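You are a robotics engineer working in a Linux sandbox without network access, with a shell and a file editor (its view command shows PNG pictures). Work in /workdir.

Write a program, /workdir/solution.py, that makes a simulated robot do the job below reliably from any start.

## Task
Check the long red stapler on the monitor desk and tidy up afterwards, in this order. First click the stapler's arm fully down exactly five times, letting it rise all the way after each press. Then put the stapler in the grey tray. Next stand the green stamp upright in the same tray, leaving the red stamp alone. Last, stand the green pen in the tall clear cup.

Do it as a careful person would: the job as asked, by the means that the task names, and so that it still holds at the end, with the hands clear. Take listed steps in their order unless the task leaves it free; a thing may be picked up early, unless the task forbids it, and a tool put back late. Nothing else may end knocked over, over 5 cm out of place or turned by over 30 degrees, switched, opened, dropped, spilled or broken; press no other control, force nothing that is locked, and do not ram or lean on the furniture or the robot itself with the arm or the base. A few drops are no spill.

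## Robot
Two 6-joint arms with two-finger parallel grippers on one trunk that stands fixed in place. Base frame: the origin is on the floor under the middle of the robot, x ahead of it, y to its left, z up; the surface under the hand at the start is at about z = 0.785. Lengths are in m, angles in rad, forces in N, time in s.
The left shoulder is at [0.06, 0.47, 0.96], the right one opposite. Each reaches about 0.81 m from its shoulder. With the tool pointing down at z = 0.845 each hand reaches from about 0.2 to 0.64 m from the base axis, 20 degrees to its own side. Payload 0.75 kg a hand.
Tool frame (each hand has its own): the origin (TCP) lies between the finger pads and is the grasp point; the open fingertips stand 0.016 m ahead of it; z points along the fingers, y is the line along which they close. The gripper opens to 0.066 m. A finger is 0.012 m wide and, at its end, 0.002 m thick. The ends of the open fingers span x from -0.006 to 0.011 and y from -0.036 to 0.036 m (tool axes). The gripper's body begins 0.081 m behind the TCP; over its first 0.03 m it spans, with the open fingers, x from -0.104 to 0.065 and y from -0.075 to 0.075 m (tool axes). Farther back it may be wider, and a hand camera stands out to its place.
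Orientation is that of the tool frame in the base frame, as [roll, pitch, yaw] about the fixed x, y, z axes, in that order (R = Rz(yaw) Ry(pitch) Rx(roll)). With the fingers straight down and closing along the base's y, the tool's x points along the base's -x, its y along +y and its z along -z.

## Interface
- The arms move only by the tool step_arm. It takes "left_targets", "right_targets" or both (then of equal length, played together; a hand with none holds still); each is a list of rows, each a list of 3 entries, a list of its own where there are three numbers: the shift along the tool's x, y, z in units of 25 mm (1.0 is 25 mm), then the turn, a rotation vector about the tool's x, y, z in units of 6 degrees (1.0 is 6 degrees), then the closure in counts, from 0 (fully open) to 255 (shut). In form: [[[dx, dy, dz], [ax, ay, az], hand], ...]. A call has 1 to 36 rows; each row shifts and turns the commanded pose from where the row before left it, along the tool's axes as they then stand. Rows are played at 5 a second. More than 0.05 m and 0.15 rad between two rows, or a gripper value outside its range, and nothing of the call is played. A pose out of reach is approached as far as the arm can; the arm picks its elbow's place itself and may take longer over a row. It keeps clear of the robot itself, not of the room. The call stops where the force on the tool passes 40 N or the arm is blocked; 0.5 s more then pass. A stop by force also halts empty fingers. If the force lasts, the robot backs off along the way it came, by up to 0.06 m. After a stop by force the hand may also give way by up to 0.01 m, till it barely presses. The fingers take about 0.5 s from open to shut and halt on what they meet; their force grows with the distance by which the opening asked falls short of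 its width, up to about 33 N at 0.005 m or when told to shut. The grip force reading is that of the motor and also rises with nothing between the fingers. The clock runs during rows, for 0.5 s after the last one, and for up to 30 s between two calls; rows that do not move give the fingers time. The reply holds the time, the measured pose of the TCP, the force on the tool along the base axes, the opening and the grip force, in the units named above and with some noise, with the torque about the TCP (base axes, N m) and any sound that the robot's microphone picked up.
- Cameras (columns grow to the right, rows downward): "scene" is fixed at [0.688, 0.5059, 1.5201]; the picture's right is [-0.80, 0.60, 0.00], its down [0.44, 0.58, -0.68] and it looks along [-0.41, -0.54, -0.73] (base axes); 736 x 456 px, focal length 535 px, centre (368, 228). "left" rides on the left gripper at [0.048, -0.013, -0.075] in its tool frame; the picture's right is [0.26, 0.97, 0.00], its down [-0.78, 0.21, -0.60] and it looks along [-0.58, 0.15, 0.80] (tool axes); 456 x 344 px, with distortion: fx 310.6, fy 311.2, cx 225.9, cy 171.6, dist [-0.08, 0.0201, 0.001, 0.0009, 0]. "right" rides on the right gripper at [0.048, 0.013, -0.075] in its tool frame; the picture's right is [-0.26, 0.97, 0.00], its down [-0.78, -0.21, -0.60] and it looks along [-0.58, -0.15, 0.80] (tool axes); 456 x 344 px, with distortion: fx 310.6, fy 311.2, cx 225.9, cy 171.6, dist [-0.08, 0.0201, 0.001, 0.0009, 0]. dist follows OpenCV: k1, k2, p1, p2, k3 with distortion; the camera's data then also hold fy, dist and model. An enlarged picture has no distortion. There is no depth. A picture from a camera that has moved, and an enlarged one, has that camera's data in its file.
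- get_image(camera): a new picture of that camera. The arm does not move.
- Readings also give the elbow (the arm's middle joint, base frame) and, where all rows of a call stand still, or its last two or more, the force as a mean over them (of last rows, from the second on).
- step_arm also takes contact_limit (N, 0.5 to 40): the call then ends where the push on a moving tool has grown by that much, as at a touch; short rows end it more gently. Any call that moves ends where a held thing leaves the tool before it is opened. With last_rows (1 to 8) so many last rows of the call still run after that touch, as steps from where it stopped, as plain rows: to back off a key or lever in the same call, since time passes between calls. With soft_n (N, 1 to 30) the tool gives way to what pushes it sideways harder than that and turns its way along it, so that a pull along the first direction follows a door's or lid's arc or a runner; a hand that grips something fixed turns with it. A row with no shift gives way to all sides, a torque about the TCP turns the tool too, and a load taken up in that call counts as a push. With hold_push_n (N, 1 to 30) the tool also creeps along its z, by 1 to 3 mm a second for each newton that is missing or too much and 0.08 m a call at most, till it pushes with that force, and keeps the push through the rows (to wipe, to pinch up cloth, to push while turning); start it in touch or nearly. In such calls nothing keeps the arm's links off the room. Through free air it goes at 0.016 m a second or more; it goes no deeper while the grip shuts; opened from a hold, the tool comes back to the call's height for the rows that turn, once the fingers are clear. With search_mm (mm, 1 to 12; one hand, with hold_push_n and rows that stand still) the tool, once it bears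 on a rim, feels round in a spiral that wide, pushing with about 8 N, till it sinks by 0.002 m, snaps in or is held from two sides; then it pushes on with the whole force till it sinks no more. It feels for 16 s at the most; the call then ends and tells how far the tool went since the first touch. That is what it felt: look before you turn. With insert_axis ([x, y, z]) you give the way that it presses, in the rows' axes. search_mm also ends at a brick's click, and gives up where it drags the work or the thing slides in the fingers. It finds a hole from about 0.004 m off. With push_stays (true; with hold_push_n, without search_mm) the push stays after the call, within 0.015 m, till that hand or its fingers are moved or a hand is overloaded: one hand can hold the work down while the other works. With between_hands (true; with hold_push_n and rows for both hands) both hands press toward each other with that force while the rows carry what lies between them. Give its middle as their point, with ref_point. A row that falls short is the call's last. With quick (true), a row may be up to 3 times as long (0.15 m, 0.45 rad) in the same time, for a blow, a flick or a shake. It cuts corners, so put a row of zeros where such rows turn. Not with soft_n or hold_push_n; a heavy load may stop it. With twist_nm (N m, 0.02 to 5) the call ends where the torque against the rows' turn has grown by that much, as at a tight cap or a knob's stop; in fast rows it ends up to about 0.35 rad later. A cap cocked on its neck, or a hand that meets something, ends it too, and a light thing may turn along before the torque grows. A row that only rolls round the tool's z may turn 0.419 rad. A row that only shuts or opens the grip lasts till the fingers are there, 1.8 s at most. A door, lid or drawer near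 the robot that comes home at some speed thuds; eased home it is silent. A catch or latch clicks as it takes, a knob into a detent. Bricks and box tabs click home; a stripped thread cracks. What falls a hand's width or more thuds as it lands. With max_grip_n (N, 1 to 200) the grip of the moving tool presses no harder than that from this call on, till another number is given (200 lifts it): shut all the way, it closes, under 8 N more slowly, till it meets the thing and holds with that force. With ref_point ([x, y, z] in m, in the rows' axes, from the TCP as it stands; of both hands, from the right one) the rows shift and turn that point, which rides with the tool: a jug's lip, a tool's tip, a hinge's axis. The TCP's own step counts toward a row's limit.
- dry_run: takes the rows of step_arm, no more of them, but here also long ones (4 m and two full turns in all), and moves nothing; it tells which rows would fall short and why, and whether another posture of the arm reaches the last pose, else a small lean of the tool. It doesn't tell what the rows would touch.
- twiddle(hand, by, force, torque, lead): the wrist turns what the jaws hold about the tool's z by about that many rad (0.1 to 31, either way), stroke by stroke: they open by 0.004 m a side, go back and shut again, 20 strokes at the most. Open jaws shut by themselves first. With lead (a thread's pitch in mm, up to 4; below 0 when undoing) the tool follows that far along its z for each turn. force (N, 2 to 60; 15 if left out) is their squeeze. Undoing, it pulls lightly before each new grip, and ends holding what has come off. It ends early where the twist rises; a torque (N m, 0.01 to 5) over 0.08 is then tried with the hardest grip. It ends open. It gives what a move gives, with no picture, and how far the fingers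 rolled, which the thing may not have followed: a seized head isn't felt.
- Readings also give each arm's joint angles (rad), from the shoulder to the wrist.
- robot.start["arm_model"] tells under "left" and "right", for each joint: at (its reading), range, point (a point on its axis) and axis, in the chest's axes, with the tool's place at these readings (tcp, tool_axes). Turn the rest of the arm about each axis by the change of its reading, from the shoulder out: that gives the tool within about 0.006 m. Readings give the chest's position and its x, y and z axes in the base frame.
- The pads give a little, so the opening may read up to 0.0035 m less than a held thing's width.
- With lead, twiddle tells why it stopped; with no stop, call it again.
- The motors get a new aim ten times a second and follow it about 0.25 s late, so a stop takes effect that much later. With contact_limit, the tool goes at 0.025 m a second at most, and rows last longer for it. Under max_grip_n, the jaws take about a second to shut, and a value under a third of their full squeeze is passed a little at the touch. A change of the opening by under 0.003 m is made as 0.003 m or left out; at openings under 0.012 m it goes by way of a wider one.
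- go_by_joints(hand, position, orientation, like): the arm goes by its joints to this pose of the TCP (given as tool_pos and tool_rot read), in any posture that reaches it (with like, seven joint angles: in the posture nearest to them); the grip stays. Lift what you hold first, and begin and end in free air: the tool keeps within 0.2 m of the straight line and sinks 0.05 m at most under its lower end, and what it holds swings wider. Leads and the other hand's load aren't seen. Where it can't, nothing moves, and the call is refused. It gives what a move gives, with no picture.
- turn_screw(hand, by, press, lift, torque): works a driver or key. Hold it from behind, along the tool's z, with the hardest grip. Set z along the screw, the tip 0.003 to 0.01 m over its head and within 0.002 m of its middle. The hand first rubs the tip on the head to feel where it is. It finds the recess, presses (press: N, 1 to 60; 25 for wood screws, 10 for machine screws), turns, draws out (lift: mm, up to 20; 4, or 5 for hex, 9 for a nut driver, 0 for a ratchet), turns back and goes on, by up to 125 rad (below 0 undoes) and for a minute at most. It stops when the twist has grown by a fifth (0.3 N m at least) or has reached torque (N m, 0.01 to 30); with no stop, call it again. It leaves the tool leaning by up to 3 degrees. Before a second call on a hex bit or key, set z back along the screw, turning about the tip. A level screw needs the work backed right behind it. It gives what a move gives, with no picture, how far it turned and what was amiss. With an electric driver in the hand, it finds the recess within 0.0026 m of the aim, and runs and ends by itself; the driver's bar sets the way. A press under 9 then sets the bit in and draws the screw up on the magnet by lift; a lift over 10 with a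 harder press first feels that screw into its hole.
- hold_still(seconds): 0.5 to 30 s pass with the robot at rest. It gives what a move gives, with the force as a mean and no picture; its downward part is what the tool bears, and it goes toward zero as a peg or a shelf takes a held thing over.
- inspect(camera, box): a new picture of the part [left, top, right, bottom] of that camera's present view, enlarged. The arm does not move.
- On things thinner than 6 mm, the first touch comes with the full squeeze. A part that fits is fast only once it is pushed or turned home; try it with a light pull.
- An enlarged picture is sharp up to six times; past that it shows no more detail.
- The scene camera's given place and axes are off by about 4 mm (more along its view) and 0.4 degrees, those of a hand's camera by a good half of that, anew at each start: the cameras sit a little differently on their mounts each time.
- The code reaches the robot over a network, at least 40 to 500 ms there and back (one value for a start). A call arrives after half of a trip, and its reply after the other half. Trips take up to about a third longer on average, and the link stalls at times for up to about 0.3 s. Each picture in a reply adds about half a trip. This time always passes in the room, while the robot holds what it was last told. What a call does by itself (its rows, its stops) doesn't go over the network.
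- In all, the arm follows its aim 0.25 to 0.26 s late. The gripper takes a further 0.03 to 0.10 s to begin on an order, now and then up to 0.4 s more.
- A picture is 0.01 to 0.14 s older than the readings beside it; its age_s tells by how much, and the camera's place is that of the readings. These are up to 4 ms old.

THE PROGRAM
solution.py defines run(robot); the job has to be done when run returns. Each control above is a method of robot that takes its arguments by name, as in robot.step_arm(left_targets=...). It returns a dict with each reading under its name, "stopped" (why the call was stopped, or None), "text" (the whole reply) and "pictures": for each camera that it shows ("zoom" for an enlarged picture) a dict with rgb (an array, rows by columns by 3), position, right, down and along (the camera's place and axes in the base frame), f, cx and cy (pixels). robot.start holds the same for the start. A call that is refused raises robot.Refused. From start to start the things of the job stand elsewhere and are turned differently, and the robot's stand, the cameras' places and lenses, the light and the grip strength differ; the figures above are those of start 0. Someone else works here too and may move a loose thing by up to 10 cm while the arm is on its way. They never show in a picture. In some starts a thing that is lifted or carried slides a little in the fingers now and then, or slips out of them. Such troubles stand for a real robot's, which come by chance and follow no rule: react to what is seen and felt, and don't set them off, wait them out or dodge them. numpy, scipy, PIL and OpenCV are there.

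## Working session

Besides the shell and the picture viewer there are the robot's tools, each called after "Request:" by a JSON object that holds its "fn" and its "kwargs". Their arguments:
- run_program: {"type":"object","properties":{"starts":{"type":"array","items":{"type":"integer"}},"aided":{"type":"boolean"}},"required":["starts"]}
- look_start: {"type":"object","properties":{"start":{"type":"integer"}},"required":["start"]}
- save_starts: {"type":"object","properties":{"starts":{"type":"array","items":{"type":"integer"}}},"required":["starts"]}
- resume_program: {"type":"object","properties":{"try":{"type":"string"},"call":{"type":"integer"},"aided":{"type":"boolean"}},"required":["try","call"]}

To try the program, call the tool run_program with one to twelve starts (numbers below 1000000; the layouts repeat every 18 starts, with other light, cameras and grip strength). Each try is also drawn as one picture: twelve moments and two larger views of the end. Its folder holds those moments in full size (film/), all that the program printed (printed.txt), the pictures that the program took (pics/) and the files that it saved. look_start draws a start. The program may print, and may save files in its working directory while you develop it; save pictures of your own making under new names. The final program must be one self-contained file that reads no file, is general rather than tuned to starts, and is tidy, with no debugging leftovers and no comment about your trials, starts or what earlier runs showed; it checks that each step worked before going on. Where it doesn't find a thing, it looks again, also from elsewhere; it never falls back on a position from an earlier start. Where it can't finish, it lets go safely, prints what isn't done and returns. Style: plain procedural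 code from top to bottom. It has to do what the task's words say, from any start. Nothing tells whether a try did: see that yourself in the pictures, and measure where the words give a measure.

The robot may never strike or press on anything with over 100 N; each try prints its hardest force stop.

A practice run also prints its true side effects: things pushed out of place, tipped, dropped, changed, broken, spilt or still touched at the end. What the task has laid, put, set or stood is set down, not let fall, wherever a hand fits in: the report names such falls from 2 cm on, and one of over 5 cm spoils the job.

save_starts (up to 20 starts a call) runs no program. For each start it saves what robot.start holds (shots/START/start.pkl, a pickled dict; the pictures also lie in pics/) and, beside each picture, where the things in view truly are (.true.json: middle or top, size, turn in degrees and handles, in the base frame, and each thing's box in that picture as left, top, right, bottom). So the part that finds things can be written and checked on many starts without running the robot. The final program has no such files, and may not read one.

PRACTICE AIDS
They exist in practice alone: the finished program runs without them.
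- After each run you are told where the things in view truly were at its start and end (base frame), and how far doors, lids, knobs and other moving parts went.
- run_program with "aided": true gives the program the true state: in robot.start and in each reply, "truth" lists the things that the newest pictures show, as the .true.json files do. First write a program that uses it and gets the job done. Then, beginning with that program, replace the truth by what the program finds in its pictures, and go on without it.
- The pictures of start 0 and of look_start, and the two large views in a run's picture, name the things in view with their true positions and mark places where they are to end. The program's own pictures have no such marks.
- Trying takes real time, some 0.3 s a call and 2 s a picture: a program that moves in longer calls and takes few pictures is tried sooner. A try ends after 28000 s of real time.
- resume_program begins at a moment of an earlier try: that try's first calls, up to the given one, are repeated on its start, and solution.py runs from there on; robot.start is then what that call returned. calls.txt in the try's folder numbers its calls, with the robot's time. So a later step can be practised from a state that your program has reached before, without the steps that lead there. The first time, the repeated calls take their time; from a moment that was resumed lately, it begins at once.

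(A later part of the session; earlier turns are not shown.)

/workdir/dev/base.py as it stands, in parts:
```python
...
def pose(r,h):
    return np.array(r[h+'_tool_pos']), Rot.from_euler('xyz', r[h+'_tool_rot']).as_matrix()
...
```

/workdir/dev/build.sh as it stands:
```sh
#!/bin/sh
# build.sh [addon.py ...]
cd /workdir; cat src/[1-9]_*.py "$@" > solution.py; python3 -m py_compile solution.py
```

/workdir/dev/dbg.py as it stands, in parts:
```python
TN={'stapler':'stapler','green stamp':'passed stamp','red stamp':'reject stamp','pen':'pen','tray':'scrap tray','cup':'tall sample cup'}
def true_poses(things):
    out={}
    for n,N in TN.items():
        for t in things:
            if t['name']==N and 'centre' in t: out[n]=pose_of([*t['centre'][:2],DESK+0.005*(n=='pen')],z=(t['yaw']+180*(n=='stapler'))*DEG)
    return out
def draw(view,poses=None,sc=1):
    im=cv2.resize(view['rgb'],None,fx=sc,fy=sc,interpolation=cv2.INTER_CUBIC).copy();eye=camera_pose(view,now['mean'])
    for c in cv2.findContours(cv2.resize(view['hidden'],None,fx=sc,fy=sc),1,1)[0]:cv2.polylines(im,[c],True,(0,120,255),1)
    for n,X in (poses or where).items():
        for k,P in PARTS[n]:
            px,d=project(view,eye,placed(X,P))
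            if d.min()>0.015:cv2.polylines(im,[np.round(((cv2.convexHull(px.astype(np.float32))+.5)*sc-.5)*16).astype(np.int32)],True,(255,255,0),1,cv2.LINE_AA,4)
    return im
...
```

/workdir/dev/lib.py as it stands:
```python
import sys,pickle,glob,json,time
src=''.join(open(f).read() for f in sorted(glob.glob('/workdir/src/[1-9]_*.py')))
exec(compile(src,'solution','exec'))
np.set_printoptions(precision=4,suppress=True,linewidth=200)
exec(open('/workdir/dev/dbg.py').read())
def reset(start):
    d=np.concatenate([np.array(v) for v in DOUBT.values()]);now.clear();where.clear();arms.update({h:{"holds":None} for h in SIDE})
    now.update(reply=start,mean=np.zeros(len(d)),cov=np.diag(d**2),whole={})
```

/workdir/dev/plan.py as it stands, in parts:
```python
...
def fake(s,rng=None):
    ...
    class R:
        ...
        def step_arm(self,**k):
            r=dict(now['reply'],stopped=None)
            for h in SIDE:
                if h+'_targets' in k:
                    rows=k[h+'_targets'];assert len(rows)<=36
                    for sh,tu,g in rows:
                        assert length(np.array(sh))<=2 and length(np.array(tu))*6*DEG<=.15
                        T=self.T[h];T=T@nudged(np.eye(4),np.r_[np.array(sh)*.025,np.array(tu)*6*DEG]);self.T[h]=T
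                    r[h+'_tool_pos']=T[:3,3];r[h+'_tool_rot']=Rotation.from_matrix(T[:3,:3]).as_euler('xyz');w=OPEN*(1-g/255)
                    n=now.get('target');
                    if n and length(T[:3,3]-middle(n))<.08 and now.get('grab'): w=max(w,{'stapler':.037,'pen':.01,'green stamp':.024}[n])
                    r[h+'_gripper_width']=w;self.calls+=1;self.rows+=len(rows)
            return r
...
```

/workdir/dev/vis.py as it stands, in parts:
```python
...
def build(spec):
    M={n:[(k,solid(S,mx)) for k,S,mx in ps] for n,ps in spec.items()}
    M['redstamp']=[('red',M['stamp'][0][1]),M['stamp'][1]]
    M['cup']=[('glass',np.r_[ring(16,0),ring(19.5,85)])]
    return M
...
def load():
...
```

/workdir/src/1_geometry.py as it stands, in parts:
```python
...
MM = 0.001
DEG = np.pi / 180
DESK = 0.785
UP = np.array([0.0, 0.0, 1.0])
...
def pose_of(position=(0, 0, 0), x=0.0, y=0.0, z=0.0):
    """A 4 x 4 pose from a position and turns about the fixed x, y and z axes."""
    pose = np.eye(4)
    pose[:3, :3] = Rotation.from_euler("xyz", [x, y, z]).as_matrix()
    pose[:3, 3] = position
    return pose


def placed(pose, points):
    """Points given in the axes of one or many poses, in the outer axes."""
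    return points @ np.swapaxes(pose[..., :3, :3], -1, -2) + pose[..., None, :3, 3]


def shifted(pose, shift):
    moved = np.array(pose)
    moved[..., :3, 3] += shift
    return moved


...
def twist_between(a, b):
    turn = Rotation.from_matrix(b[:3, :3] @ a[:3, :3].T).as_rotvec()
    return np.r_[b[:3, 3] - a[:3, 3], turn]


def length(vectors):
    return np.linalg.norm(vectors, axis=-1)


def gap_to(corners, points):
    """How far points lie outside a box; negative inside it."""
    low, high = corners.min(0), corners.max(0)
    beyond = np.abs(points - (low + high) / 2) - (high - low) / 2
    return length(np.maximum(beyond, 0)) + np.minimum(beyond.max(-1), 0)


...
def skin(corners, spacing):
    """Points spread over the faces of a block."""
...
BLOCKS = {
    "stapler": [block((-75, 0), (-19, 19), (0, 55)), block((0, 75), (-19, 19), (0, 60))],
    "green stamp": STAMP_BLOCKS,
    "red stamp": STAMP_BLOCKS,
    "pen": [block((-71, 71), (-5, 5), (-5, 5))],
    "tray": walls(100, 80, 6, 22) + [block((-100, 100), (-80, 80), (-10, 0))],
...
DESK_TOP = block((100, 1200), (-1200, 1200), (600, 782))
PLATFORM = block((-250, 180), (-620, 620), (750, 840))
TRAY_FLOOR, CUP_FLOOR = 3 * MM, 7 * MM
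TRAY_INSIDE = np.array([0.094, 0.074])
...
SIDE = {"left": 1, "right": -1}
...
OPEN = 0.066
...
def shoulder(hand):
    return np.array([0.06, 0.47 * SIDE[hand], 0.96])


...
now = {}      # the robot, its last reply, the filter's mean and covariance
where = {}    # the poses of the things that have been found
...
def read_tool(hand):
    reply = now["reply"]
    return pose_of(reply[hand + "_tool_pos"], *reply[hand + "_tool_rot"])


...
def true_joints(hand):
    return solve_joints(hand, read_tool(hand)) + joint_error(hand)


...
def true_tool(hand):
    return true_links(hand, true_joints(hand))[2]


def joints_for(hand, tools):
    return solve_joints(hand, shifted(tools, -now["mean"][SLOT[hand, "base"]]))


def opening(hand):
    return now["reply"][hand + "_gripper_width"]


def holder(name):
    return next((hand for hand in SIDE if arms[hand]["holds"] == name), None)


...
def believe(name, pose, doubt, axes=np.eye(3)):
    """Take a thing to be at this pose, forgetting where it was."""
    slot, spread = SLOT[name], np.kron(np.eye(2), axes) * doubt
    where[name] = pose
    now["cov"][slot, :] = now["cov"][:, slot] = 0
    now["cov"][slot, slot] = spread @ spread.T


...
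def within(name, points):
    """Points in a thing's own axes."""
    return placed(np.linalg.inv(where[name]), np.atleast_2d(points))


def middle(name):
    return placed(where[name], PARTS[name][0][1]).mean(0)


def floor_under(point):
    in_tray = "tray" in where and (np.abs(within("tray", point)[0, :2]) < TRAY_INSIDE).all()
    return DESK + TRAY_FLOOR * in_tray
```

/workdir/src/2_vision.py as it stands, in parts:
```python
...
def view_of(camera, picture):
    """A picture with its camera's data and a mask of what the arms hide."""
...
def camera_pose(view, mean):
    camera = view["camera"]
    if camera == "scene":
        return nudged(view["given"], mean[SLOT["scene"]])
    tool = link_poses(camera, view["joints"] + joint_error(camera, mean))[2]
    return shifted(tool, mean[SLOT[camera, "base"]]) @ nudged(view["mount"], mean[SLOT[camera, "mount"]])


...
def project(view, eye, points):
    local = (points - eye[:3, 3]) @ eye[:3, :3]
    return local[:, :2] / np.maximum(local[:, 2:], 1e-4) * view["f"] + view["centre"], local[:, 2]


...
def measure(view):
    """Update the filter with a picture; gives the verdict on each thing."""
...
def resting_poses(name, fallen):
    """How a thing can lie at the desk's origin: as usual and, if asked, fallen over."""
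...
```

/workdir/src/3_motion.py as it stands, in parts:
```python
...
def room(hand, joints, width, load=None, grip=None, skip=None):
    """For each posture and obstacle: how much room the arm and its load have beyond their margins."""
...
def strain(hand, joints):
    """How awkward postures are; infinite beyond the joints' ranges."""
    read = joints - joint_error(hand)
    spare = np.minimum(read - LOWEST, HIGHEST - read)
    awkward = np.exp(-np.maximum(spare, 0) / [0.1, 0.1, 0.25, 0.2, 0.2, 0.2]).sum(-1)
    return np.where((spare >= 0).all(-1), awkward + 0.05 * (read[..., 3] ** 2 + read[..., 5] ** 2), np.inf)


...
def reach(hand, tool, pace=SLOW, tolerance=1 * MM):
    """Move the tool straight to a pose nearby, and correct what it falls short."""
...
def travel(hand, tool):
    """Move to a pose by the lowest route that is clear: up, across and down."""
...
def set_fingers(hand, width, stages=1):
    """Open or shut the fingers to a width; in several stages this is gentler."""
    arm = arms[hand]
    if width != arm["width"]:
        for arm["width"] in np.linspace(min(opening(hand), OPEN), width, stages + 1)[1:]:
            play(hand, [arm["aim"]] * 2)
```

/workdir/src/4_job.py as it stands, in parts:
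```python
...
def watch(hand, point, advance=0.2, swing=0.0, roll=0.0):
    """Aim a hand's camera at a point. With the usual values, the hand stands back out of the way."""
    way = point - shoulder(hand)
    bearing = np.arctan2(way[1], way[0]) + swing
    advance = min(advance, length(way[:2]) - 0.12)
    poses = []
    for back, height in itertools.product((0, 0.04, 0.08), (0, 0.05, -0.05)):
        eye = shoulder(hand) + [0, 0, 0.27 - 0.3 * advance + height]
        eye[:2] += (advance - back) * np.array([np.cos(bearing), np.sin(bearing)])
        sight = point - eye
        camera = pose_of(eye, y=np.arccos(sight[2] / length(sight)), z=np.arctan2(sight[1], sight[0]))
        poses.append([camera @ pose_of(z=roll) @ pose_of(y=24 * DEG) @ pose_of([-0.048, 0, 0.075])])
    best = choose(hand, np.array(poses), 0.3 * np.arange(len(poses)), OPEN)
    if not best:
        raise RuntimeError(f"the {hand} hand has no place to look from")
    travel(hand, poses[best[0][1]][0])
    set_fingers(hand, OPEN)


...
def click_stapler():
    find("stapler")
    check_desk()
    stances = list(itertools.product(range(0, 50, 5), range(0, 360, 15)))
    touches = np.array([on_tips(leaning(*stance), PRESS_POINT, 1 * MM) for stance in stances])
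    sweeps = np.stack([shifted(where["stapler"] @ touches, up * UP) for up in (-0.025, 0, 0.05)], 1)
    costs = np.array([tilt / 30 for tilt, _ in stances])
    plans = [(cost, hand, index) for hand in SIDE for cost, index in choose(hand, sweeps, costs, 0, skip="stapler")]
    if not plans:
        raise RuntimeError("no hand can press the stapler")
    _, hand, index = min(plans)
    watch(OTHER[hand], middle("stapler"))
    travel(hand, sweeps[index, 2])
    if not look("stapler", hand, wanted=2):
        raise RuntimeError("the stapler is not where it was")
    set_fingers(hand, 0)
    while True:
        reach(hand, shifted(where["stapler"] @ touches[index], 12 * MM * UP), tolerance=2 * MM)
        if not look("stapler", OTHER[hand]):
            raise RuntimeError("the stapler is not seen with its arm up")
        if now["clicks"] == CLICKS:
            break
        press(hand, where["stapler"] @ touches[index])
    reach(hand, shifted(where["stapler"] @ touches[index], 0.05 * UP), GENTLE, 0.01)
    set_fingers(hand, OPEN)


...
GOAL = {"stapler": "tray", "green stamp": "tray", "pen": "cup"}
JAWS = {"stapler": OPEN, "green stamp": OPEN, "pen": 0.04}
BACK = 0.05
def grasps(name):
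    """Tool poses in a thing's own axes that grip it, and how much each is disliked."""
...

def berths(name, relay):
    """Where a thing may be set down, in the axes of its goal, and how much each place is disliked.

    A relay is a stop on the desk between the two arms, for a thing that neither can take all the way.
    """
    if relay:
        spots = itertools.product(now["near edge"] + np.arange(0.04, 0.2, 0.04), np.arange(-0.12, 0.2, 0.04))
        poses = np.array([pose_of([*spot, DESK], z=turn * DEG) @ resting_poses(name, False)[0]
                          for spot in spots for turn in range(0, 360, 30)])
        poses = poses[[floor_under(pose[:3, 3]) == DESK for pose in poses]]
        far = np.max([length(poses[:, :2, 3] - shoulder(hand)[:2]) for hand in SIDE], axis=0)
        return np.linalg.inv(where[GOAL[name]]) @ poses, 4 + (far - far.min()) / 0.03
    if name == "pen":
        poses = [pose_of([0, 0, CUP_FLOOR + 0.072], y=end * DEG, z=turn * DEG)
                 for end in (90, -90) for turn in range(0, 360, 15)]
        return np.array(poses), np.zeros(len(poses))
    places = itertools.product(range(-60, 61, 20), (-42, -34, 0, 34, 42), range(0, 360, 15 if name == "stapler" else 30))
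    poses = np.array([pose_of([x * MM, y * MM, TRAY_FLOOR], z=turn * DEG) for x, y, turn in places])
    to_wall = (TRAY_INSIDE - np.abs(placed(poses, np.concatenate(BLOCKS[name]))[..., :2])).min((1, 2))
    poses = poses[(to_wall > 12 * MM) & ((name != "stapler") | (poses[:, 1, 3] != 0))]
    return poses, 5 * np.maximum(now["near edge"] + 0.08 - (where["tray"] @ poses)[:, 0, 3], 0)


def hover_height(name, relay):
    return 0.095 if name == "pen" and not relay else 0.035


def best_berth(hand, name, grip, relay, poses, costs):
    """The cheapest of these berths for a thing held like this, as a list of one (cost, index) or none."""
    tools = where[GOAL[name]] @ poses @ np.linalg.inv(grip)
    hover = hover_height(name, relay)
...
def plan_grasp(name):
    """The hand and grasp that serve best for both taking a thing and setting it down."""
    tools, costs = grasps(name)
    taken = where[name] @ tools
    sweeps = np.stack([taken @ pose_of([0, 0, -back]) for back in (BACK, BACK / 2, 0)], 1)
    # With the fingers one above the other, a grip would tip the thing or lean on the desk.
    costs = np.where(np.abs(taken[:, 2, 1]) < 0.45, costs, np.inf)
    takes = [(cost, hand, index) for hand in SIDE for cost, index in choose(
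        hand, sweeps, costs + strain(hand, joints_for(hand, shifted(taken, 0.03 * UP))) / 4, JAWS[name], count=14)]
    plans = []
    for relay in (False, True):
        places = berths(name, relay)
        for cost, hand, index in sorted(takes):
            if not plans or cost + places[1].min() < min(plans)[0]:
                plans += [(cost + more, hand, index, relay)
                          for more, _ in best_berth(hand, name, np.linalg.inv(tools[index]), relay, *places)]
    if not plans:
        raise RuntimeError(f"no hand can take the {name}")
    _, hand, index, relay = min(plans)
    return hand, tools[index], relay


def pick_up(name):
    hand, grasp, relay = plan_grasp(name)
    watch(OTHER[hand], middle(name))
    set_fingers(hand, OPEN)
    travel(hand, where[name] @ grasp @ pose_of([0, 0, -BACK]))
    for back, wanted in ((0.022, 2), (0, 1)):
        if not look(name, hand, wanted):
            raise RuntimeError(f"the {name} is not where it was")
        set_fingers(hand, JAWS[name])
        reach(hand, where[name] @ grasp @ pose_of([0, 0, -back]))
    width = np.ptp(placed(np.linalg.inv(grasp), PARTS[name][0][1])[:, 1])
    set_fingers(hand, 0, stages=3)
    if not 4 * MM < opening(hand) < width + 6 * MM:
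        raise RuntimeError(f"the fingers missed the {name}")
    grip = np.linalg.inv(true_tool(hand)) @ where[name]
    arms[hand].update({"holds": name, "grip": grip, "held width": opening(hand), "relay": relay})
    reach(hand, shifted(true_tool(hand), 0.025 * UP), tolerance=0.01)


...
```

```bash
cd /workdir && sed -i "s/if n and length(T\[:3,3\]-middle(n))<.08 and now.get('grab'):/if n:/" dev/plan.py && python3 dev/plan.py
```

```text
0 press l tilt 10 [ 1.  -0.   1.2  0. ] | apler l tilt 30 turn -0  [ 1.2  0.6  1.  -1.5] 1s | stamp l tilt 40 turn 90  [ 0.8  0.7  0.9 -1.2] 3s | pen l tilt 10 turn -0  [ 1.8 -0.2  0.8  1.3] 2s | 79 782 19s
1 press l tilt 0 [1.2 0.  1.2 0.2] | apler l tilt 10 turn 180 RELAY [ 1.3 -0.2  1.1  1.3] 1s | apler r tilt 0 turn 180  [ 1.  -0.   1.3  1.5] 1s | stamp l tilt -40 turn -90 RELAY [0.8 0.7 0.9 2. ] 5s | stamp r tilt -10 turn 180  [1.  0.2 1.3 1.4] 10s | pen l tilt 0 turn -0  [ 1.9 -0.   0.8  1.3] 1s | 122 1180 33s
2 press r tilt 15 [ 1.  -0.   1.1  0. ] | apler r tilt -30 turn 180  [ 1.4 -0.6  0.8 -1.8] 1s | stamp r tilt -40 turn -90  [ 0.7 -0.6  1.  -2. ] 3s | pen l tilt 10 turn -0  [ 1.7  0.2  1.  -2.4] 1s | 82 853 15s
3 press r tilt 0 [ 1.4  0.   1.1 -0.1] | apler r tilt 0 turn 180  [ 1.3 -0.   1.1  0.9] 1s | stamp r tilt -30 turn -90  [ 0.9 -0.5  1.  -2. ] 3s | pen l tilt 10 turn -0  [ 2.2  0.3  0.6 -1.2] 1s | 81 763 18s
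4 press l tilt 5 [ 1.1  0.1  1.2 -0.7] | apler l tilt 0 turn -10 RELAY [ 0.8  0.   1.4 -2.2] 3s | apler l tilt 30 turn -0 RELAY [ 1.8  0.7  0.7 -1.5] 4s | apler r tilt -30 turn 180  [ 0.7 -0.5  1.4 -1.4] 1s | stamp r tilt 60 turn 150  [ 1.3  1.7  0.4 -1.9] 1s | pen l tilt -10 turn 180  [1.5 0.  1.2 0.1] 1s | 120 1142 28s
5 press l tilt 0 [ 1.3 -0.   1.2  0. ] | apler l tilt 10 turn 180 RELAY [ 1.3  0.1  1.  -0.8] 1s | apler r tilt -10 turn 180  [1.1 0.2 1.2 1.5] 1s | stamp r tilt -30 turn -90  [ 0.9 -0.5  1.  -2. ] 9s | pen l tilt 10 turn -0  [ 2.3  0.3  0.6 -1.3] 2s | 97 850 27s
6 press r tilt 5 [ 1.   0.   1.2 -0. ] | apler r tilt -20 turn -0  [ 1.1 -0.3  1.1 -1.9] 2s | stamp r tilt -40 turn -90  [ 0.7 -0.6  1.  -2. ] 6s | pen l tilt 10 turn 180  [ 2.   0.2  0.8 -1.9] 2s | 79 776 24s
7 press l tilt 0 [ 1.1  0.   1.3 -0.1] | apler l tilt 10 turn 180 RELAY [ 1.2  0.1  1.3 -2.5] 3s | apler r tilt -10 turn -0  [ 0.8 -0.2  1.4 -1.6] 1s | stamp l tilt 40 turn 90  [ 0.8  0.7  0.9 -1.2] 2s | pen l tilt 10 turn -0  [ 2.2  0.1  0.5 -0.6] 2s | 100 967 33s
8 press l tilt 0 [ 1.1 -0.   1.3  0. ] | apler l tilt 10 turn 180 RELAY [ 1.1  0.1  1.1 -0.3] 2s | apler r tilt 0 turn -0  [ 1.1 -0.   1.2 -1. ] 2s | stamp r tilt -40 turn -90  [ 0.7 -0.6  1.  -2. ] 6s | pen l tilt 0 turn 180  [ 1.9 -0.   0.8  1.1] 3s | 97 890 29s
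9 press r tilt 0 [ 1.3 -0.   1.2  0.1] | apler r tilt 0 turn 180  [ 1.2 -0.   1.2  1. ] 2s | stamp r tilt -40 turn -90  [ 0.7 -0.6  1.  -2. ] 6s | pen l tilt 10 turn -0  [ 1.8 -0.2  1.   2.4] 2s | 82 820 29s
10 press r tilt 0 [1.1 0.  1.3 0.1] | apler r tilt 0 turn -0  [ 1.3 -0.   1.1  1. ] 2s | stamp r tilt -40 turn -90  [ 0.7 -0.6  1.  -2. ] 8s | pen l tilt 10 turn -0  [ 1.  -0.2  1.3  2. ] 3s | 82 824 46s
11 press r tilt 0 [ 1.1 -0.   1.3 -0. ] | apler r tilt 0 turn 180  [ 0.9 -0.   1.3  0.7] 1s | stamp r tilt -30 turn -90  [ 0.9 -0.5  1.  -2. ] 11s | !!! no hand can take the pen 56 511 25s
12 press l tilt 15 [ 0.9 -0.   1.1  0.1] | apler l tilt 0 turn -0 RELAY [ 0.9 -0.   1.3  0.1] 4s | apler r tilt -20 turn -0  [1.3 0.4 1.  1.8] 2s | stamp r tilt 40 turn 90  [ 0.7 -0.6  1.   1.1] 7s | pen l tilt 10 turn 180  [ 2.1  0.2  0.6 -1. ] 2s | 100 924 37s
13 press l tilt 25 [ 1.3 -0.1  0.8  0.3] | apler l tilt 10 turn -0 RELAY [ 1.   0.2  1.2 -1. ] 1s | apler r tilt 0 turn 180  [ 1.  -0.   1.3 -1.1] 1s | stamp r tilt -40 turn -90  [ 0.7 -0.6  1.  -2. ] 7s | pen l tilt -10 turn 180  [ 1.5 -0.1  1.2 -0.5] 2s | 96 871 28s
14 press r tilt 10 [ 1.   0.   1.2 -0.1] | apler r tilt 20 turn 180  [ 0.9 -0.3  1.1  1.1] 1s | stamp l tilt 60 turn 90 RELAY [ 0.8  1.2  0.8 -1.5] 4s | stamp r tilt 10 turn 180  [ 1.2  0.1  1.1 -0.7] 16s | pen l tilt 10 turn -0  [ 1.9 -0.2  0.7  0.8] 2s | 96 883 40s
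15 press r tilt 15 [ 0.9  0.   1.1 -0.1] | apler r tilt 30 turn -170  [ 0.9  0.5  1.  -1.1] 1s | stamp r tilt -30 turn -90  [ 0.9 -0.4  1.  -2.2] 10s | pen l tilt 10 turn -0  [ 2.2  0.1  0.5 -0.4] 2s | 81 818 32s
16 press r tilt 20 [ 1. -0.  1.  0.] | apler r tilt -30 turn -0  [0.7 0.5 1.2 1.9] 1s | stamp l tilt 60 turn 90  [ 0.8  1.2  0.8 -1.5] 2s | pen l tilt 10 turn -0  [ 1.8 -0.2  0.7  0.7] 2s | 79 834 18s
17 press r tilt 20 [ 0.9  0.   1.  -0.1] | !!! no hand can take the stapler 15 206 5ssolution:753: UserWarning: Gimbal lock detected. Setting third angle to zero since it is not possible to uniquely determine all angles.
solution:825: UserWarning: Gimbal lock detected. Setting third angle to zero since it is not possible to uniquely determine all angles.
```

```bash
cd /workdir && cat > dev/p2.py <<'E'
from plan import *
for s,name in [(17,'stapler'),(4,'stapler'),(11,'pen')]:
    fake(s)
    for h in SIDE:watch(h,DESK_SPOTS[0])
    print(s,{n:(np.round(p[:2,3],3).tolist(),round(np.arctan2(p[1,0],p[0,0])/DEG)) for n,p in where.items()})
    tools,costs=grasps(name);taken=where[name]@tools
    sweeps = np.stack([taken @ pose_of([0, 0, -back]) for back in (BACK, BACK / 2, 0)], 1)
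    lab=[n for n in where for c in BLOCKS[n]]+['arm']*12+['desk','plat','wall','r1','r2','self']
    for h in SIDE:
        J=joints_for(h,sweeps);ok=np.isfinite(strain(h,J).max(1));up=np.isfinite(strain(h,joints_for(h,shifted(taken,.03*UP))))
        print(h,ok.sum(),(ok&up).sum(),'of',len(ok))
        idx=np.where(ok&up)[0];idx=idx[np.argsort(costs[idx])][:8]
        for i in idx:
            g=room(h,J[i],JAWS[name]).min(0);print('  tilt %.0f turn %.0f'%(-np.arcsin(tools[i,2,0])/DEG,np.arctan2(-tools[i,0,1],tools[i,1,1])/DEG),np.round(J[i,2],1),lab[g.argmin()],'%.1f'%(g.min()*1e3),[len(best_berth(h,name,np.linalg.inv(tools[i]),r,*berths(name,r))) for r in(0,1)])
E
python3 dev/p2.py 2>&1 | grep -v Warn
```

```text
17 {'stapler': ([0.454, 0.012], -39), 'green stamp': ([0.56, -0.02], -90), 'red stamp': ([0.53, 0.25], -90), 'pen': ([0.289, 0.035], 80), 'tray': ([0.416, -0.195], 47), 'cup': ([0.41, 0.122], -59)}
left 37 37 of 100
  tilt 10 turn -0 [-0.9  0.9  0.8  0.   1.2 -0.2] stapler 11.0 [0, 1]
  tilt -10 turn 180 [-0.9  0.9  0.8  0.   1.2  2.9] stapler 11.0 [0, 1]
  tilt -20 turn 180 [-0.9  0.8  1.1  0.1  0.9  2.9] cup 2.3 [0, 1]
  tilt 20 turn -0 [-0.9  0.8  1.1  0.1  0.9 -0.2] cup 0.1 [0, 1]
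  tilt 30 turn -0 [-0.9  0.7  1.3  0.2  0.6 -0.4] cup -2.3 [0, 1]
  tilt -30 turn 180 [-0.9  0.7  1.3  0.2  0.6  2.8] cup -0.6 [0, 1]
  tilt 40 turn -0 [-0.9  0.7  1.5  0.5  0.3 -0.7] cup -3.6 [0, 1]
  tilt 10 turn -10 [-0.9  0.9  0.9  0.   1.2 -0. ] stapler 8.2 [0, 1]
right 8 4 of 100
  tilt 40 turn 20 [ 1.1  1.1  0.6 -0.7  1.3  1.6] cup -6.2 [1, 1]
  tilt 40 turn 160 [ 0.7  1.1  0.6  0.7  1.3 -1.6] stapler -8.8 [1, 1]
  tilt 50 turn 20 [ 1.1  1.1  0.7 -0.9  1.3  1.7] stapler -13.1 [1, 1]
  tilt 50 turn 160 [ 0.6  1.1  0.7  0.9  1.3 -1.7] stapler -14.4 [1, 1]
4 {'stapler': ([0.4, 0.003], 80), 'green stamp': ([0.56, -0.02], -90), 'red stamp': ([0.53, 0.25], -90), 'pen': ([0.376, 0.213], 136), 'tray': ([0.369, -0.236], 64), 'cup': ([0.474, 0.042], 76)}
left 55 55 of 100
  tilt 0 turn -0 [-0.9  1.   0.8  0.   1.4 -2.3] cup -1.4 [0, 1]
  tilt 0 turn 180 [-0.9  1.   0.8 -0.   1.4  0.8] cup -3.4 [0, 1]
  tilt 10 turn 180 [-0.9  0.9  1.  -0.1  1.2  0.9] cup -7.6 [0, 1]
  tilt -10 turn -0 [-0.9  0.9  1.  -0.1  1.2 -2.2] cup -9.0 [0, 1]
  tilt -20 turn -0 [-0.8  0.8  1.2 -0.3  1.  -2.1] cup -7.8 [0, 1]
  tilt 20 turn 180 [-0.8  0.8  1.2 -0.3  1.   1. ] cup -8.0 [0, 1]
  tilt -30 turn -0 [-0.8  0.7  1.3 -0.6  0.9 -1.9] cup -8.2 [0, 1]
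  tilt 30 turn 180 [-0.8  0.7  1.3 -0.6  0.9  1.3] cup -9.0 [0, 1]
right 49 49 of 100
  tilt 0 turn -0 [ 0.9  1.   0.7  0.   1.4 -0.4] cup -1.4 [1, 1]
  tilt 0 turn 180 [ 0.9  1.   0.7 -0.   1.4  2.7] cup -3.4 [1, 1]
  tilt 10 turn -0 [ 0.9  0.8  1.   0.1  1.1 -0.5] cup 7.6 [1, 1]
  tilt -10 turn 180 [0.9 0.8 1.  0.1 1.1 2.6] cup 5.5 [1, 1]
  tilt -20 turn 180 [0.9 0.7 1.2 0.2 0.9 2.5] stapler 11.0 [1, 1]
  tilt 20 turn -0 [ 0.9  0.7  1.2  0.2  0.9 -0.6] stapler 11.0 [1, 1]
  tilt -30 turn 180 [0.9 0.7 1.4 0.5 0.6 2.3] stapler 10.9 [1, 1]
  tilt 30 turn -0 [ 0.9  0.7  1.4  0.5  0.6 -0.8] stapler 10.4 [1, 1]
11 {'stapler': ([0.403, -0.028], -168), 'green stamp': ([0.51, -0.02], -90), 'red stamp': ([0.48, 0.25], -90), 'pen': ([0.218, 0.132], -78), 'tray': ([0.326, -0.183], 2), 'cup': ([0.35, 0.23], -16)}
left 50 50 of 80
  tilt 0 turn -0 [-1.1  0.3  2.1  0.   0.7  0.2] plat -14.2 [0, 1]
  tilt 0 turn 180 [-1.1  0.3  2.1  0.   0.7 -2.9] plat -14.6 [1, 1]
  tilt -10 turn 180 [-1.1  0.2  2.3 -0.1  0.5 -2.8] plat -17.6 [1, 1]
  tilt -10 turn -0 [-1.1  0.4  2.   0.   0.9  0.2] plat -13.9 [0, 1]
  tilt 10 turn -0 [-1.1  0.2  2.3 -0.1  0.5  0.4] plat -17.4 [1, 1]
  tilt 10 turn 180 [-1.1  0.4  2.   0.   0.9 -2.9] plat -13.7 [1, 1]
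  tilt 0 turn 180 [-1.1  0.3  2.2  0.   0.7 -2.9] plat -16.2 [1, 1]
  tilt 0 turn -0 [-1.1  0.3  2.1 -0.   0.7  0.3] plat -15.7 [1, 1]
right 35 34 of 80
  tilt -20 turn -0 [1.3 1.1 0.7 0.2 1.1 2.6] plat -13.7 [0, 1]
  tilt 20 turn 180 [ 1.3  1.1  0.6  0.2  1.1 -0.6] plat -14.2 [0, 1]
  tilt -20 turn -0 [1.3 1.1 0.6 0.2 1.1 2.6] plat -15.1 [0, 1]
  tilt -30 turn -0 [1.3 0.9 1.  0.4 0.8 2.4] plat -17.3 [0, 1]
  tilt 30 turn 180 [ 1.3  1.   1.   0.4  0.8 -0.7] plat -17.9 [0, 1]
  tilt 30 turn 180 [ 1.3  1.   0.9  0.3  0.8 -0.7] plat -19.6 [0, 1]
  tilt -30 turn -0 [1.3 1.  1.  0.4 0.8 2.4] plat -19.0 [0, 1]
  tilt 0 turn -0 [ 1.3  1.1  0.6 -0.   1.4  2.6] plat -7.5 [1, 1]
```

```bash
cd /workdir && cat > dev/t14.py <<'E'
from lib import *
ims=[]
for s in [0,11,1,5]:
    st=pickle.load(open(f'shots/{s}/start.pkl','rb'));reset(st)
    tp=true_poses(sum([json.load(open(f'shots/{s}/pics/000_{c}.true.json'))['things'] for c in('scene','left','right')],[]))
    v=view_of('scene',st['pictures']['scene'])
    for n,p in tp.items():believe(n,p,RESTING*[.02,.02,1,1,1,.1])
    print(measure(v));eye=camera_pose(v,now['mean'])
    im=cv2.resize((255*(v['rgb']/255.)**.5).astype(np.uint8),None,fx=1,fy=1)
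    for x,z,c in [(.18,.833,(255,255,0)),(.16,.833,(255,0,0)),(.16,.80,(0,255,0))]:
        P=np.array([[x,y,z] for y in np.arange(-.7,.71,.05)]);px,d=project(v,eye,P)
        for p in px[d>.1]:cv2.circle(im,tuple(np.round(p).astype(int)),1,c,-1)
    ims.append(im)
cv2.imwrite('dev/s.png',np.vstack([np.hstack(ims[:2]),np.hstack(ims[2:])])[:,:,::-1])
E
python3 dev/t14.py
```

```text
{'stapler': True, 'green stamp': True, 'red stamp': True, 'pen': True, 'tray': True, 'cup': True}
{'stapler': True, 'green stamp': True, 'red stamp': True, 'pen': True, 'tray': True, 'cup': True}
{'stapler': True, 'green stamp': True, 'red stamp': None, 'pen': True, 'tray': True, 'cup': True}
{'stapler': True, 'green stamp': True, 'red stamp': True, 'pen': True, 'tray': True, 'cup': True}
```

View /workdir/dev/s.png

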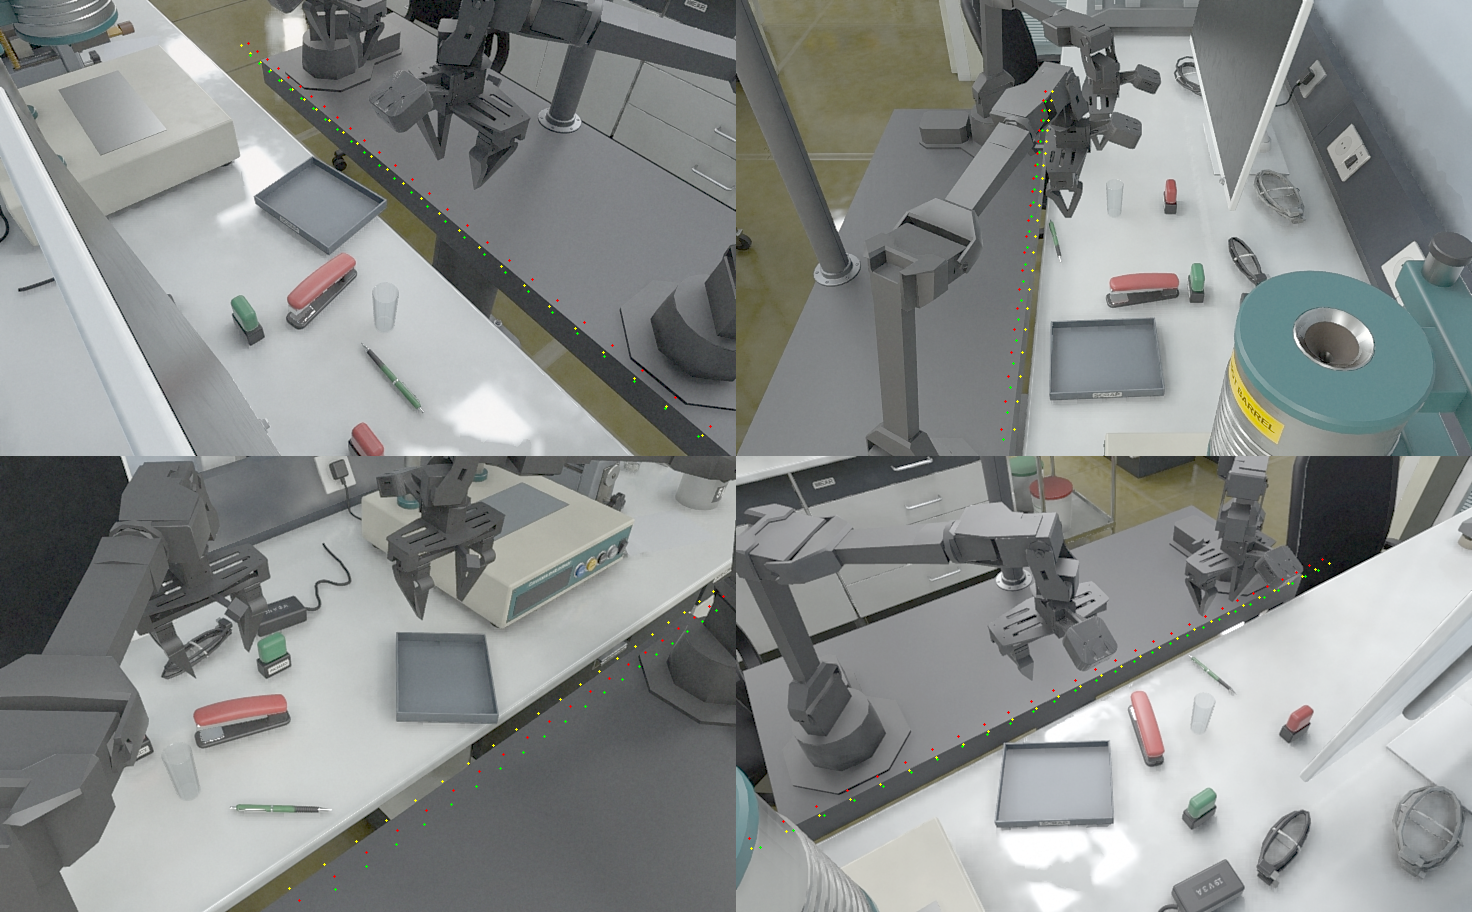

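```bash
cd /workdir && python3 - <<'E'
p='src/1_geometry.py';s=open(p).read()
s=s.replace('(750, 840)','(750, 834)')
s=s.replace('''    pose[:3, :3] = Rotation.from_euler("xyz", [x, y, z]).as_matrix()''','''    pose[:3, :3] = Rotation.from_euler("xyz", [x, y, z]).as_matrix()''')
open(p,'w').write(s)
p='src/4_job.py';s=open(p).read()
s=s.replace('"pen": 0.04}','"pen": 0.028}')
s=s.replace('''0.05 * UP), GENTLE, 0.01)
    set_fingers(hand, OPEN)''','''0.05 * UP), GENTLE, 0.01)
    watch(hand, middle("stapler"))''')
s=s.replace('''    set_fingers(hand, OPEN)
    travel(hand, where[name] @ grasp''','''    set_fingers(hand, JAWS[name])
    travel(hand, where[name] @ grasp''')
s=s.replace('''        set_fingers(hand, JAWS[name])
        reach(hand, where[name] @ grasp''','''        reach(hand, where[name] @ grasp''')
a=s.index('def berths(');b=s.index('def hover_height')
s=s[:a]+'''def berths(name, relay):
    """Where a thing may be set down, in the axes of its goal, and how much each place is disliked.

    A relay is a stop on the desk between the two arms, for a thing that neither can take all the way.
    """
    goal, hull = where[GOAL[name]], np.concatenate([skin(corners, 0.02) for corners in BLOCKS[name]])
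    if relay:
        places = itertools.product(now["near edge"] + np.arange(0.04, 0.2, 0.03), np.arange(-0.12, 0.2, 0.03),
                                   range(0, 360, 30))
        poses = np.array([pose_of([x, y, DESK], z=turn * DEG) for x, y, turn in places]) @ resting_poses(name, False)[0]
        poses = poses[[floor_under(pose[:3, 3]) == DESK for pose in poses]]
        costs = 4 + (np.max([length(poses[:, :2, 3] - shoulder(hand)[:2]) for hand in SIDE], axis=0) - 0.5) / 0.04
    elif name == "pen":
        poses = goal @ [pose_of([0, 0, CUP_FLOOR + 0.072], y=end * DEG, z=turn * DEG)
                        for end in (90, -90) for turn in range(0, 360, 15)]
        costs = np.zeros(len(poses))
    else:
        rows = (-42, -34, 34, 42) if name == "stapler" else range(-45, 46, 15)
        places = itertools.product(range(-60, 61, 20), rows, range(0, 360, 10 if name == "stapler" else 30))
        poses = np.array([pose_of([x * MM, y * MM, TRAY_FLOOR], z=turn * DEG) for x, y, turn in places])
        poses = goal @ poses[(np.abs(placed(poses, hull)[..., :2]) < TRAY_INSIDE - 12 * MM).all((1, 2))]
        costs = 20 * np.maximum(now["near edge"] + 0.08 - poses[:, 0, 3], 0)
    for other in set(where) - {name, None if relay else GOAL[name]}:
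        points = within(other, placed(poses, hull))
        free = np.min([gap_to(corners, points).min(1) for corners in BLOCKS[other]], axis=0) > 0.022
        poses, costs = poses[free], costs[free]
    return np.linalg.inv(goal) @ poses, costs


'''+s[b:]
s=s.replace('places[1].min() <','places[1].min(initial=99) <')
open(p,'w').write(s)
E
python3 dev/plan.py 2>&1 | cut -c1-330
```

```text
0 press l tilt 10 [ 1.  -0.   1.2  0. ] | apler r tilt -30 turn 180  [ 0.9 -0.5  0.9 -2.1] 2s | stamp l tilt 40 turn 90  [ 0.8  0.7  0.9 -1.2] 2s | pen l tilt 10 turn -0  [ 1.8 -0.2  0.8  1.3] 1s | 80 804 20s
1 press l tilt 0 [1.2 0.  1.2 0.2] | apler l tilt 10 turn 180 RELAY [ 1.3 -0.2  1.1  1.3] 1s | apler r tilt 0 turn 180  [ 1.  -0.   1.3  1.5] 1s | stamp l tilt 40 turn 90  [ 0.8  0.7  0.9 -1.2] 2s | pen l tilt -10 turn -0  [1.9 0.2 0.9 1.1] 2s | !!! the left arm has no clear way 84 762 18s
2 press r tilt 15 [ 1.  -0.   1.1  0. ] | apler r tilt -30 turn 180  [ 1.4 -0.6  0.8 -1.8] 1s | stamp r tilt -40 turn -90  [ 0.7 -0.6  1.  -2. ] 1s | pen l tilt 10 turn -0  [ 1.7  0.2  1.  -2.4] 1s | 85 918 18s
3 press r tilt 0 [ 1.4  0.   1.1 -0.1] | apler r tilt 0 turn 180  [ 1.3 -0.   1.1  0.9] 1s | stamp r tilt -30 turn -90  [ 0.9 -0.5  1.  -2. ] 1s | pen l tilt 10 turn -0  [ 2.2  0.3  0.6 -1.2] 1s | 82 784 15s
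4 press l tilt 5 [ 1.1  0.1  1.2 -0.7] | apler r tilt -20 turn 180  [1.2 0.2 0.9 2.5] 1s | stamp r tilt 60 turn 150  [ 1.3  1.7  0.4 -1.9] 1s | pen l tilt -10 turn 180  [1.5 0.  1.2 0.1] 1s | 84 903 16s
5 press l tilt 0 [ 1.3 -0.   1.2  0. ] | apler r tilt -10 turn -0  [ 1.1 -0.2  1.2 -1.6] 1s | stamp r tilt -30 turn -90  [ 0.9 -0.5  1.  -2. ] 3s | pen l tilt 10 turn -0  [ 2.3  0.3  0.6 -1.3] 2s | 80 765 15s
6 press r tilt 5 [ 1.   0.   1.2 -0. ] | apler r tilt -20 turn -0  [ 1.1 -0.3  1.1 -1.9] 1s | stamp r tilt -40 turn -90  [ 0.7 -0.6  1.  -2. ] 1s | pen l tilt 10 turn 180  [ 2.   0.2  0.8 -1.9] 2s | 80 800 12s
7 press l tilt 0 [ 1.1  0.   1.3 -0.1] | apler r tilt -20 turn -0  [0.7 0.2 1.1 2.5] 1s | stamp l tilt 40 turn 90  [ 0.8  0.7  0.9 -1.2] 1s | pen l tilt 10 turn -0  [ 2.2  0.1  0.5 -0.6] 1s | 81 814 13s
8 press l tilt 0 [ 1.1 -0.   1.3  0. ] | apler r tilt -10 turn 180  [0.9 0.2 1.3 1.6] 1s | stamp r tilt -40 turn -90  [ 0.7 -0.6  1.  -2. ] 1s | pen l tilt 10 turn -0  [ 1.8  0.2  0.9 -2.2] 2s | 81 837 13s
9 press r tilt 0 [ 1.3 -0.   1.2  0.1] | apler r tilt 0 turn 180  [ 1.2 -0.   1.2  1. ] 1s | stamp r tilt -40 turn -90  [ 0.7 -0.6  1.  -2. ] 2s | pen l tilt 10 turn -0  [ 1.8 -0.2  1.   2.4] 1s | 83 878 18s
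10 press r tilt 0 [1.1 0.  1.3 0.1] | apler r tilt 0 turn -0  [ 1.3 -0.   1.1  1. ] 1s | stamp r tilt -40 turn -90  [ 0.7 -0.6  1.  -2. ] 1s | pen l tilt 10 turn -0  [ 1.  -0.2  1.3  2. ] 2s | 79 735 12s
11 press r tilt 0 [ 1.1 -0.   1.3 -0. ] | apler r tilt 0 turn 180  [ 0.9 -0.   1.3  0.7] 1s | stamp r tilt -30 turn -90  [ 0.9 -0.5  1.  -2. ] 2s | pen l tilt -20 turn -0  [1.5 0.1 1.3 0.1] 1s | 81 755 13s
12 press l tilt 15 [ 0.9 -0.   1.1  0.1] | apler l tilt 10 turn -0 RELAY [ 1.2 -0.   1.   0.1] 1s | apler r tilt 0 turn -0  [ 1.2 -0.   1.2  1. ] 1s | stamp r tilt -40 turn -90  [ 0.7 -0.6  1.  -2. ] 1s | pen l tilt 10 turn 180  [ 2.1  0.2  0.6 -1. ] 1s | 102 986 21s
13 press l tilt 25 [ 1.3 -0.1  0.8  0.3] | apler l tilt 10 turn -0 RELAY [ 1.   0.2  1.2 -1. ] 1s | apler r tilt 0 turn 180  [ 1.  -0.   1.3 -1.1] 1s | stamp r tilt -40 turn -90  [ 0.7 -0.6  1.  -2. ] 1s | pen l tilt -10 turn 180  [ 1.5 -0.1  1.2 -0.5] 1s | 97 906 14s
14 press r tilt 10 [ 1.   0.   1.2 -0.1] | apler r tilt 20 turn 180  [ 0.9 -0.3  1.1  1.1] 1s | stamp l tilt 60 turn 90 RELAY [ 0.8  1.2  0.8 -1.5] 1s | stamp r tilt 10 turn 180  [ 1.   0.1  1.2 -0.7] 2s | pen l tilt 10 turn -0  [ 1.9 -0.2  0.7  0.8] 2s | 98 932 16s
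15 press r tilt 15 [ 0.9  0.   1.1 -0.1] | apler r tilt 30 turn -170  [ 0.9  0.5  1.  -1.1] 1s | stamp r tilt -30 turn -90  [ 0.9 -0.4  1.  -2.2] 1s | pen l tilt 10 turn -0  [ 2.2  0.1  0.5 -0.4] 1s | 81 846 14s
16 press r tilt 20 [ 1. -0.  1.  0.] | apler r tilt -30 turn -0  [0.7 0.5 1.2 1.9] 1s | stamp l tilt 60 turn 90  [ 0.8  1.2  0.8 -1.5] 1s | pen l tilt 10 turn -0  [ 1.8 -0.2  0.7  0.7] 1s | 80 859 13s
17 press r tilt 20 [ 0.9  0.   1.  -0.1] | apler l tilt 10 turn -0 RELAY [ 0.8  0.   1.2 -0.2] 1s | apler r tilt 0 turn 180  [ 1.   0.   1.3 -0.6] 1s | stamp r tilt -40 turn -90  [ 0.7 -0.6  1.  -2. ] 1s | pen r tilt 10 turn -0  [ 1.4  0.1  0.9 -0.3] 2s | 99 904 16s
```

```bash
cd /workdir
cat > dev/log.py <<'E'

# ---- dev logger
import time as _t
np.set_printoptions(precision=1,suppress=True,linewidth=250)
_L={'n':0,'g':{},'truth':[],'calls':0}
def L(*a):
    with open('log.txt','a') as f:print('%6.1f c%d'%(now['reply']['clock'],_L['calls']),*a,file=f)
def _wrap(name,after=None,before=None):
    f=globals()[name]
    def g(*a,**k):
        if before:before(*a,**k)
        try:r=f(*a,**k)
        except RuntimeError as e:
            if not getattr(e,'seen',0):e.seen=1;L('!!',name,e)
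            raise
        if after:after(r,*a,**k)
        return r
    globals()[name]=g
def _fit(r,v,n):_L['g'].update(r[2])
_wrap('fit',_fit)
def _rel(n):
    tp=true_poses(_L['truth']);ref=[m for m in ('red stamp','tray','cup') if m in tp and m in where]
    if n not in tp or not ref:return ''
    off=np.mean([where[m][:3,3]-tp[m][:3,3] for m in ref],0);return str((where[n][:2,3]-tp[n][:2,3]-off[:2])*1e3)
def _meas(r,v):
    _L['n']+=1;g=_L['g']
    L(' see v%03d'%_L['n'],v['camera'],'f%.0f'%v['f'],' '.join('%s%s%.0f/%.0f'%(n[:3],{True:'+',False:'-',None:'?'}[r[n]],g[n]['met']*100,g[n]['seen']*100) for n in r if g[n]['seen']))
    im=draw(v);cv2.imwrite('v%03d.jpg'%_L['n'],(255*(im[:,:,::-1]/255.)**.7).astype(np.uint8),[1,85])
_wrap('measure',_meas)
def _reach(r,h,tool,*a,**k):
    m=twist_between(true_tool(h),tool);L(' reach',h[0],tool[:3,3]*1e3,'miss',m[:3]*1e3,'%.1fdeg'%(length(m[3:])/DEG),'F',np.array(now['reply'][h+'_wrist_force']),'w%.1f'%(opening(h)*1e3))
_wrap('reach',_reach)
def _trav(r,h,tool):
    m=twist_between(true_tool(h),tool);L(' travel',h[0],tool[:3,3]*1e3,'miss',m[:3]*1e3,'%.1fdeg'%(length(m[3:])/DEG),'q',true_joints(h),'w%.1f'%(opening(h)*1e3))
_wrap('travel',_trav)
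def _play(r,h,aims):
    if now.get('pressing'):L('   z %.1f'%(true_tool(h)[2,3]*1e3),true_tool(h)[:2,3]*1e3,'aim-read %.1f'%((arms[h]['aim'][2,3]-read_tool(h)[2,3])*1e3),np.array(now['reply'][h+'_wrist_force']))
_wrap('play',_play)
_wrap('press',lambda r,h,t:(now.update(pressing=0),L('click',now['clicks'])),lambda h,t:(now.update(pressing=1),L('press',h,'touch z %.1f'%(t[2,3]*1e3))))
_wrap('set_fingers',lambda r,h,w,stages=1:stages>1 and L(' fingers',h[0],w,'->%.1f'%(opening(h)*1e3),now['reply'][h+'_grasp_force']))
_wrap('search',lambda r,v,n,fallen=False:L(' search',v['camera'],n,fallen,r,where[n][:3,3]*1e3 if r else ''))
_wrap('plan_grasp',lambda r,n:L('PLAN',n,r[0],'tilt %.0f turn %.0f'%(-np.arcsin(r[1][2,0])/DEG,np.arctan2(-r[1][0,1],r[1][1,1])/DEG),r[1][:3,3]*1e3,'RELAY'*r[2]))
_G={}
def _lookb(n,*a,**k):_G['p']=where[n].copy()
def _look(r,n,*a,**k):
    d=twist_between(_G['p'],where[n]);L(' look',n,r,'moved',d[:3]*1e3,d[3:]/DEG,'at',where[n][:3,3]*1e3,'err',_rel(n) if not holder(n) else 'held')
_wrap('look',_look,_lookb)
for _n in ['survey','click_stapler','tidy','pick_up','set_down','back_off','find']:
    _wrap(_n,None,lambda *a,_n=_n:L('==',_n,*a))
_run=run
class _R:
    def __init__(s,r):s.r=r;s.start=r.start;s.Refused=r.Refused
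    def __getattr__(s,n):
        def f(**k):
            _L['calls']+=1;r=getattr(s.r,n)(**k)
            if r.get('truth'):_L['truth']=r['truth']+_L['truth'][:40]
            if r.get('stopped') or 'sound' in r['text']:L('TEXT',r.get('stopped'),[l for l in r['text'].split('\n') if not l.startswith(('left_','right_','chest','clock','right joints','left joints'))])
            return r
        return f
def true_poses(things):
    out={}
    for n,N in TN.items():
        for t in things[::-1]:
            if t['name']==N and 'centre' in t: out[n]=pose_of([*t['centre'][:2],DESK])
    return out
def run(robot):
    t=_t.process_time();_run(_R(robot));L('END cpu %.0f'%(_t.process_time()-t),{h:now['mean'][SLOT[h,'zeros']]/DEG for h in SIDE})
E
dev/build.sh dev/dbg.py dev/log.py
```

```text
(no output)
```

Request:
{"fn": "run_program", "kwargs": {"starts": [3], "aided": true}}

```text
start 3: the program ran to its end; ended at 423 s after 264 calls; force stops 0; side effects: none; picture: runs/006_start3/film.png
truly, at the start (base frame, m): stapler arm middle [0.275, -0.014, 0.826], turned to -0.0 degrees (shut 0.0, open 9.0); stapler middle [0.274, -0.014, 0.801], turned 16.0 degrees; scrap tray top [0.409, -0.203, 0.788], turned 164.0 degrees; passed stamp middle [0.51, -0.02, 0.82], turned -90.0 degrees; pen middle [0.278, 0.172, 0.79], turned -6.0 degrees; tall sample cup middle [0.395, 0.068, 0.828], turned 114.0 degrees; scrap tray middle [0.409, -0.203, 0.796], turned 164.0 degrees; computer power button middle [0.577, 0.185, 0.914], slid to -0.0 (shut 0.0, open 0.004); power adapter middle [0.615, -0.095, 0.801], turned -98.0 degrees; reject stamp middle [0.48, 0.25, 0.82], turned -90.0 degrees; adapter cord middle [0.667, -0.254, 0.789]; tied cable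 bundle middle [0.626, 0.066, 0.799], turned -78.0 degrees
truly, at the end (base frame, m): stapler arm middle [0.42, -0.172, 0.829], turned to -0.0 degrees (shut 0.0, open 9.0); stapler middle [0.419, -0.171, 0.804], turned -16.0 degrees; scrap tray top [0.409, -0.203, 0.788], turned 164.0 degrees; passed stamp middle [0.377, -0.241, 0.823], turned 164.0 degrees; pen middle [0.387, 0.07, 0.859], turned -20.0 degrees; tall sample cup middle [0.395, 0.068, 0.828], turned 114.0 degrees; reject stamp middle [0.48, 0.25, 0.82], turned -90.0 degrees; scrap tray middle [0.409, -0.203, 0.796], turned 164.0 degrees; computer power button middle [0.577, 0.185, 0.914], slid to -0.0 (shut 0.0, open 0.004)
truly, parts that move: stapler arm turns from 0 (shut) to 9 (open) degrees: -0 at the start, -0 to 9 on the way, -0 at the end; computer power button slides from 0 (shut) to 4 (open) mm: -0 at the start, -0 to -0 on the way, -0 at the end; right desk outlet switch turns from 0 (shut) to 24 (open) degrees: 24 at the start, 24 to 24 on the way, 24 at the end; die plug knob slides from 0 (shut) to 35 (open) mm: 0 at the start, 0 to 0 on the way, 0 at the end; melt flow tester start button slides from 0 (shut) to 4 (open) mm: -0 at the start, -0 to -0 on the way, -0 at the end
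Trouble: the pen is not where it was.
All done.
```

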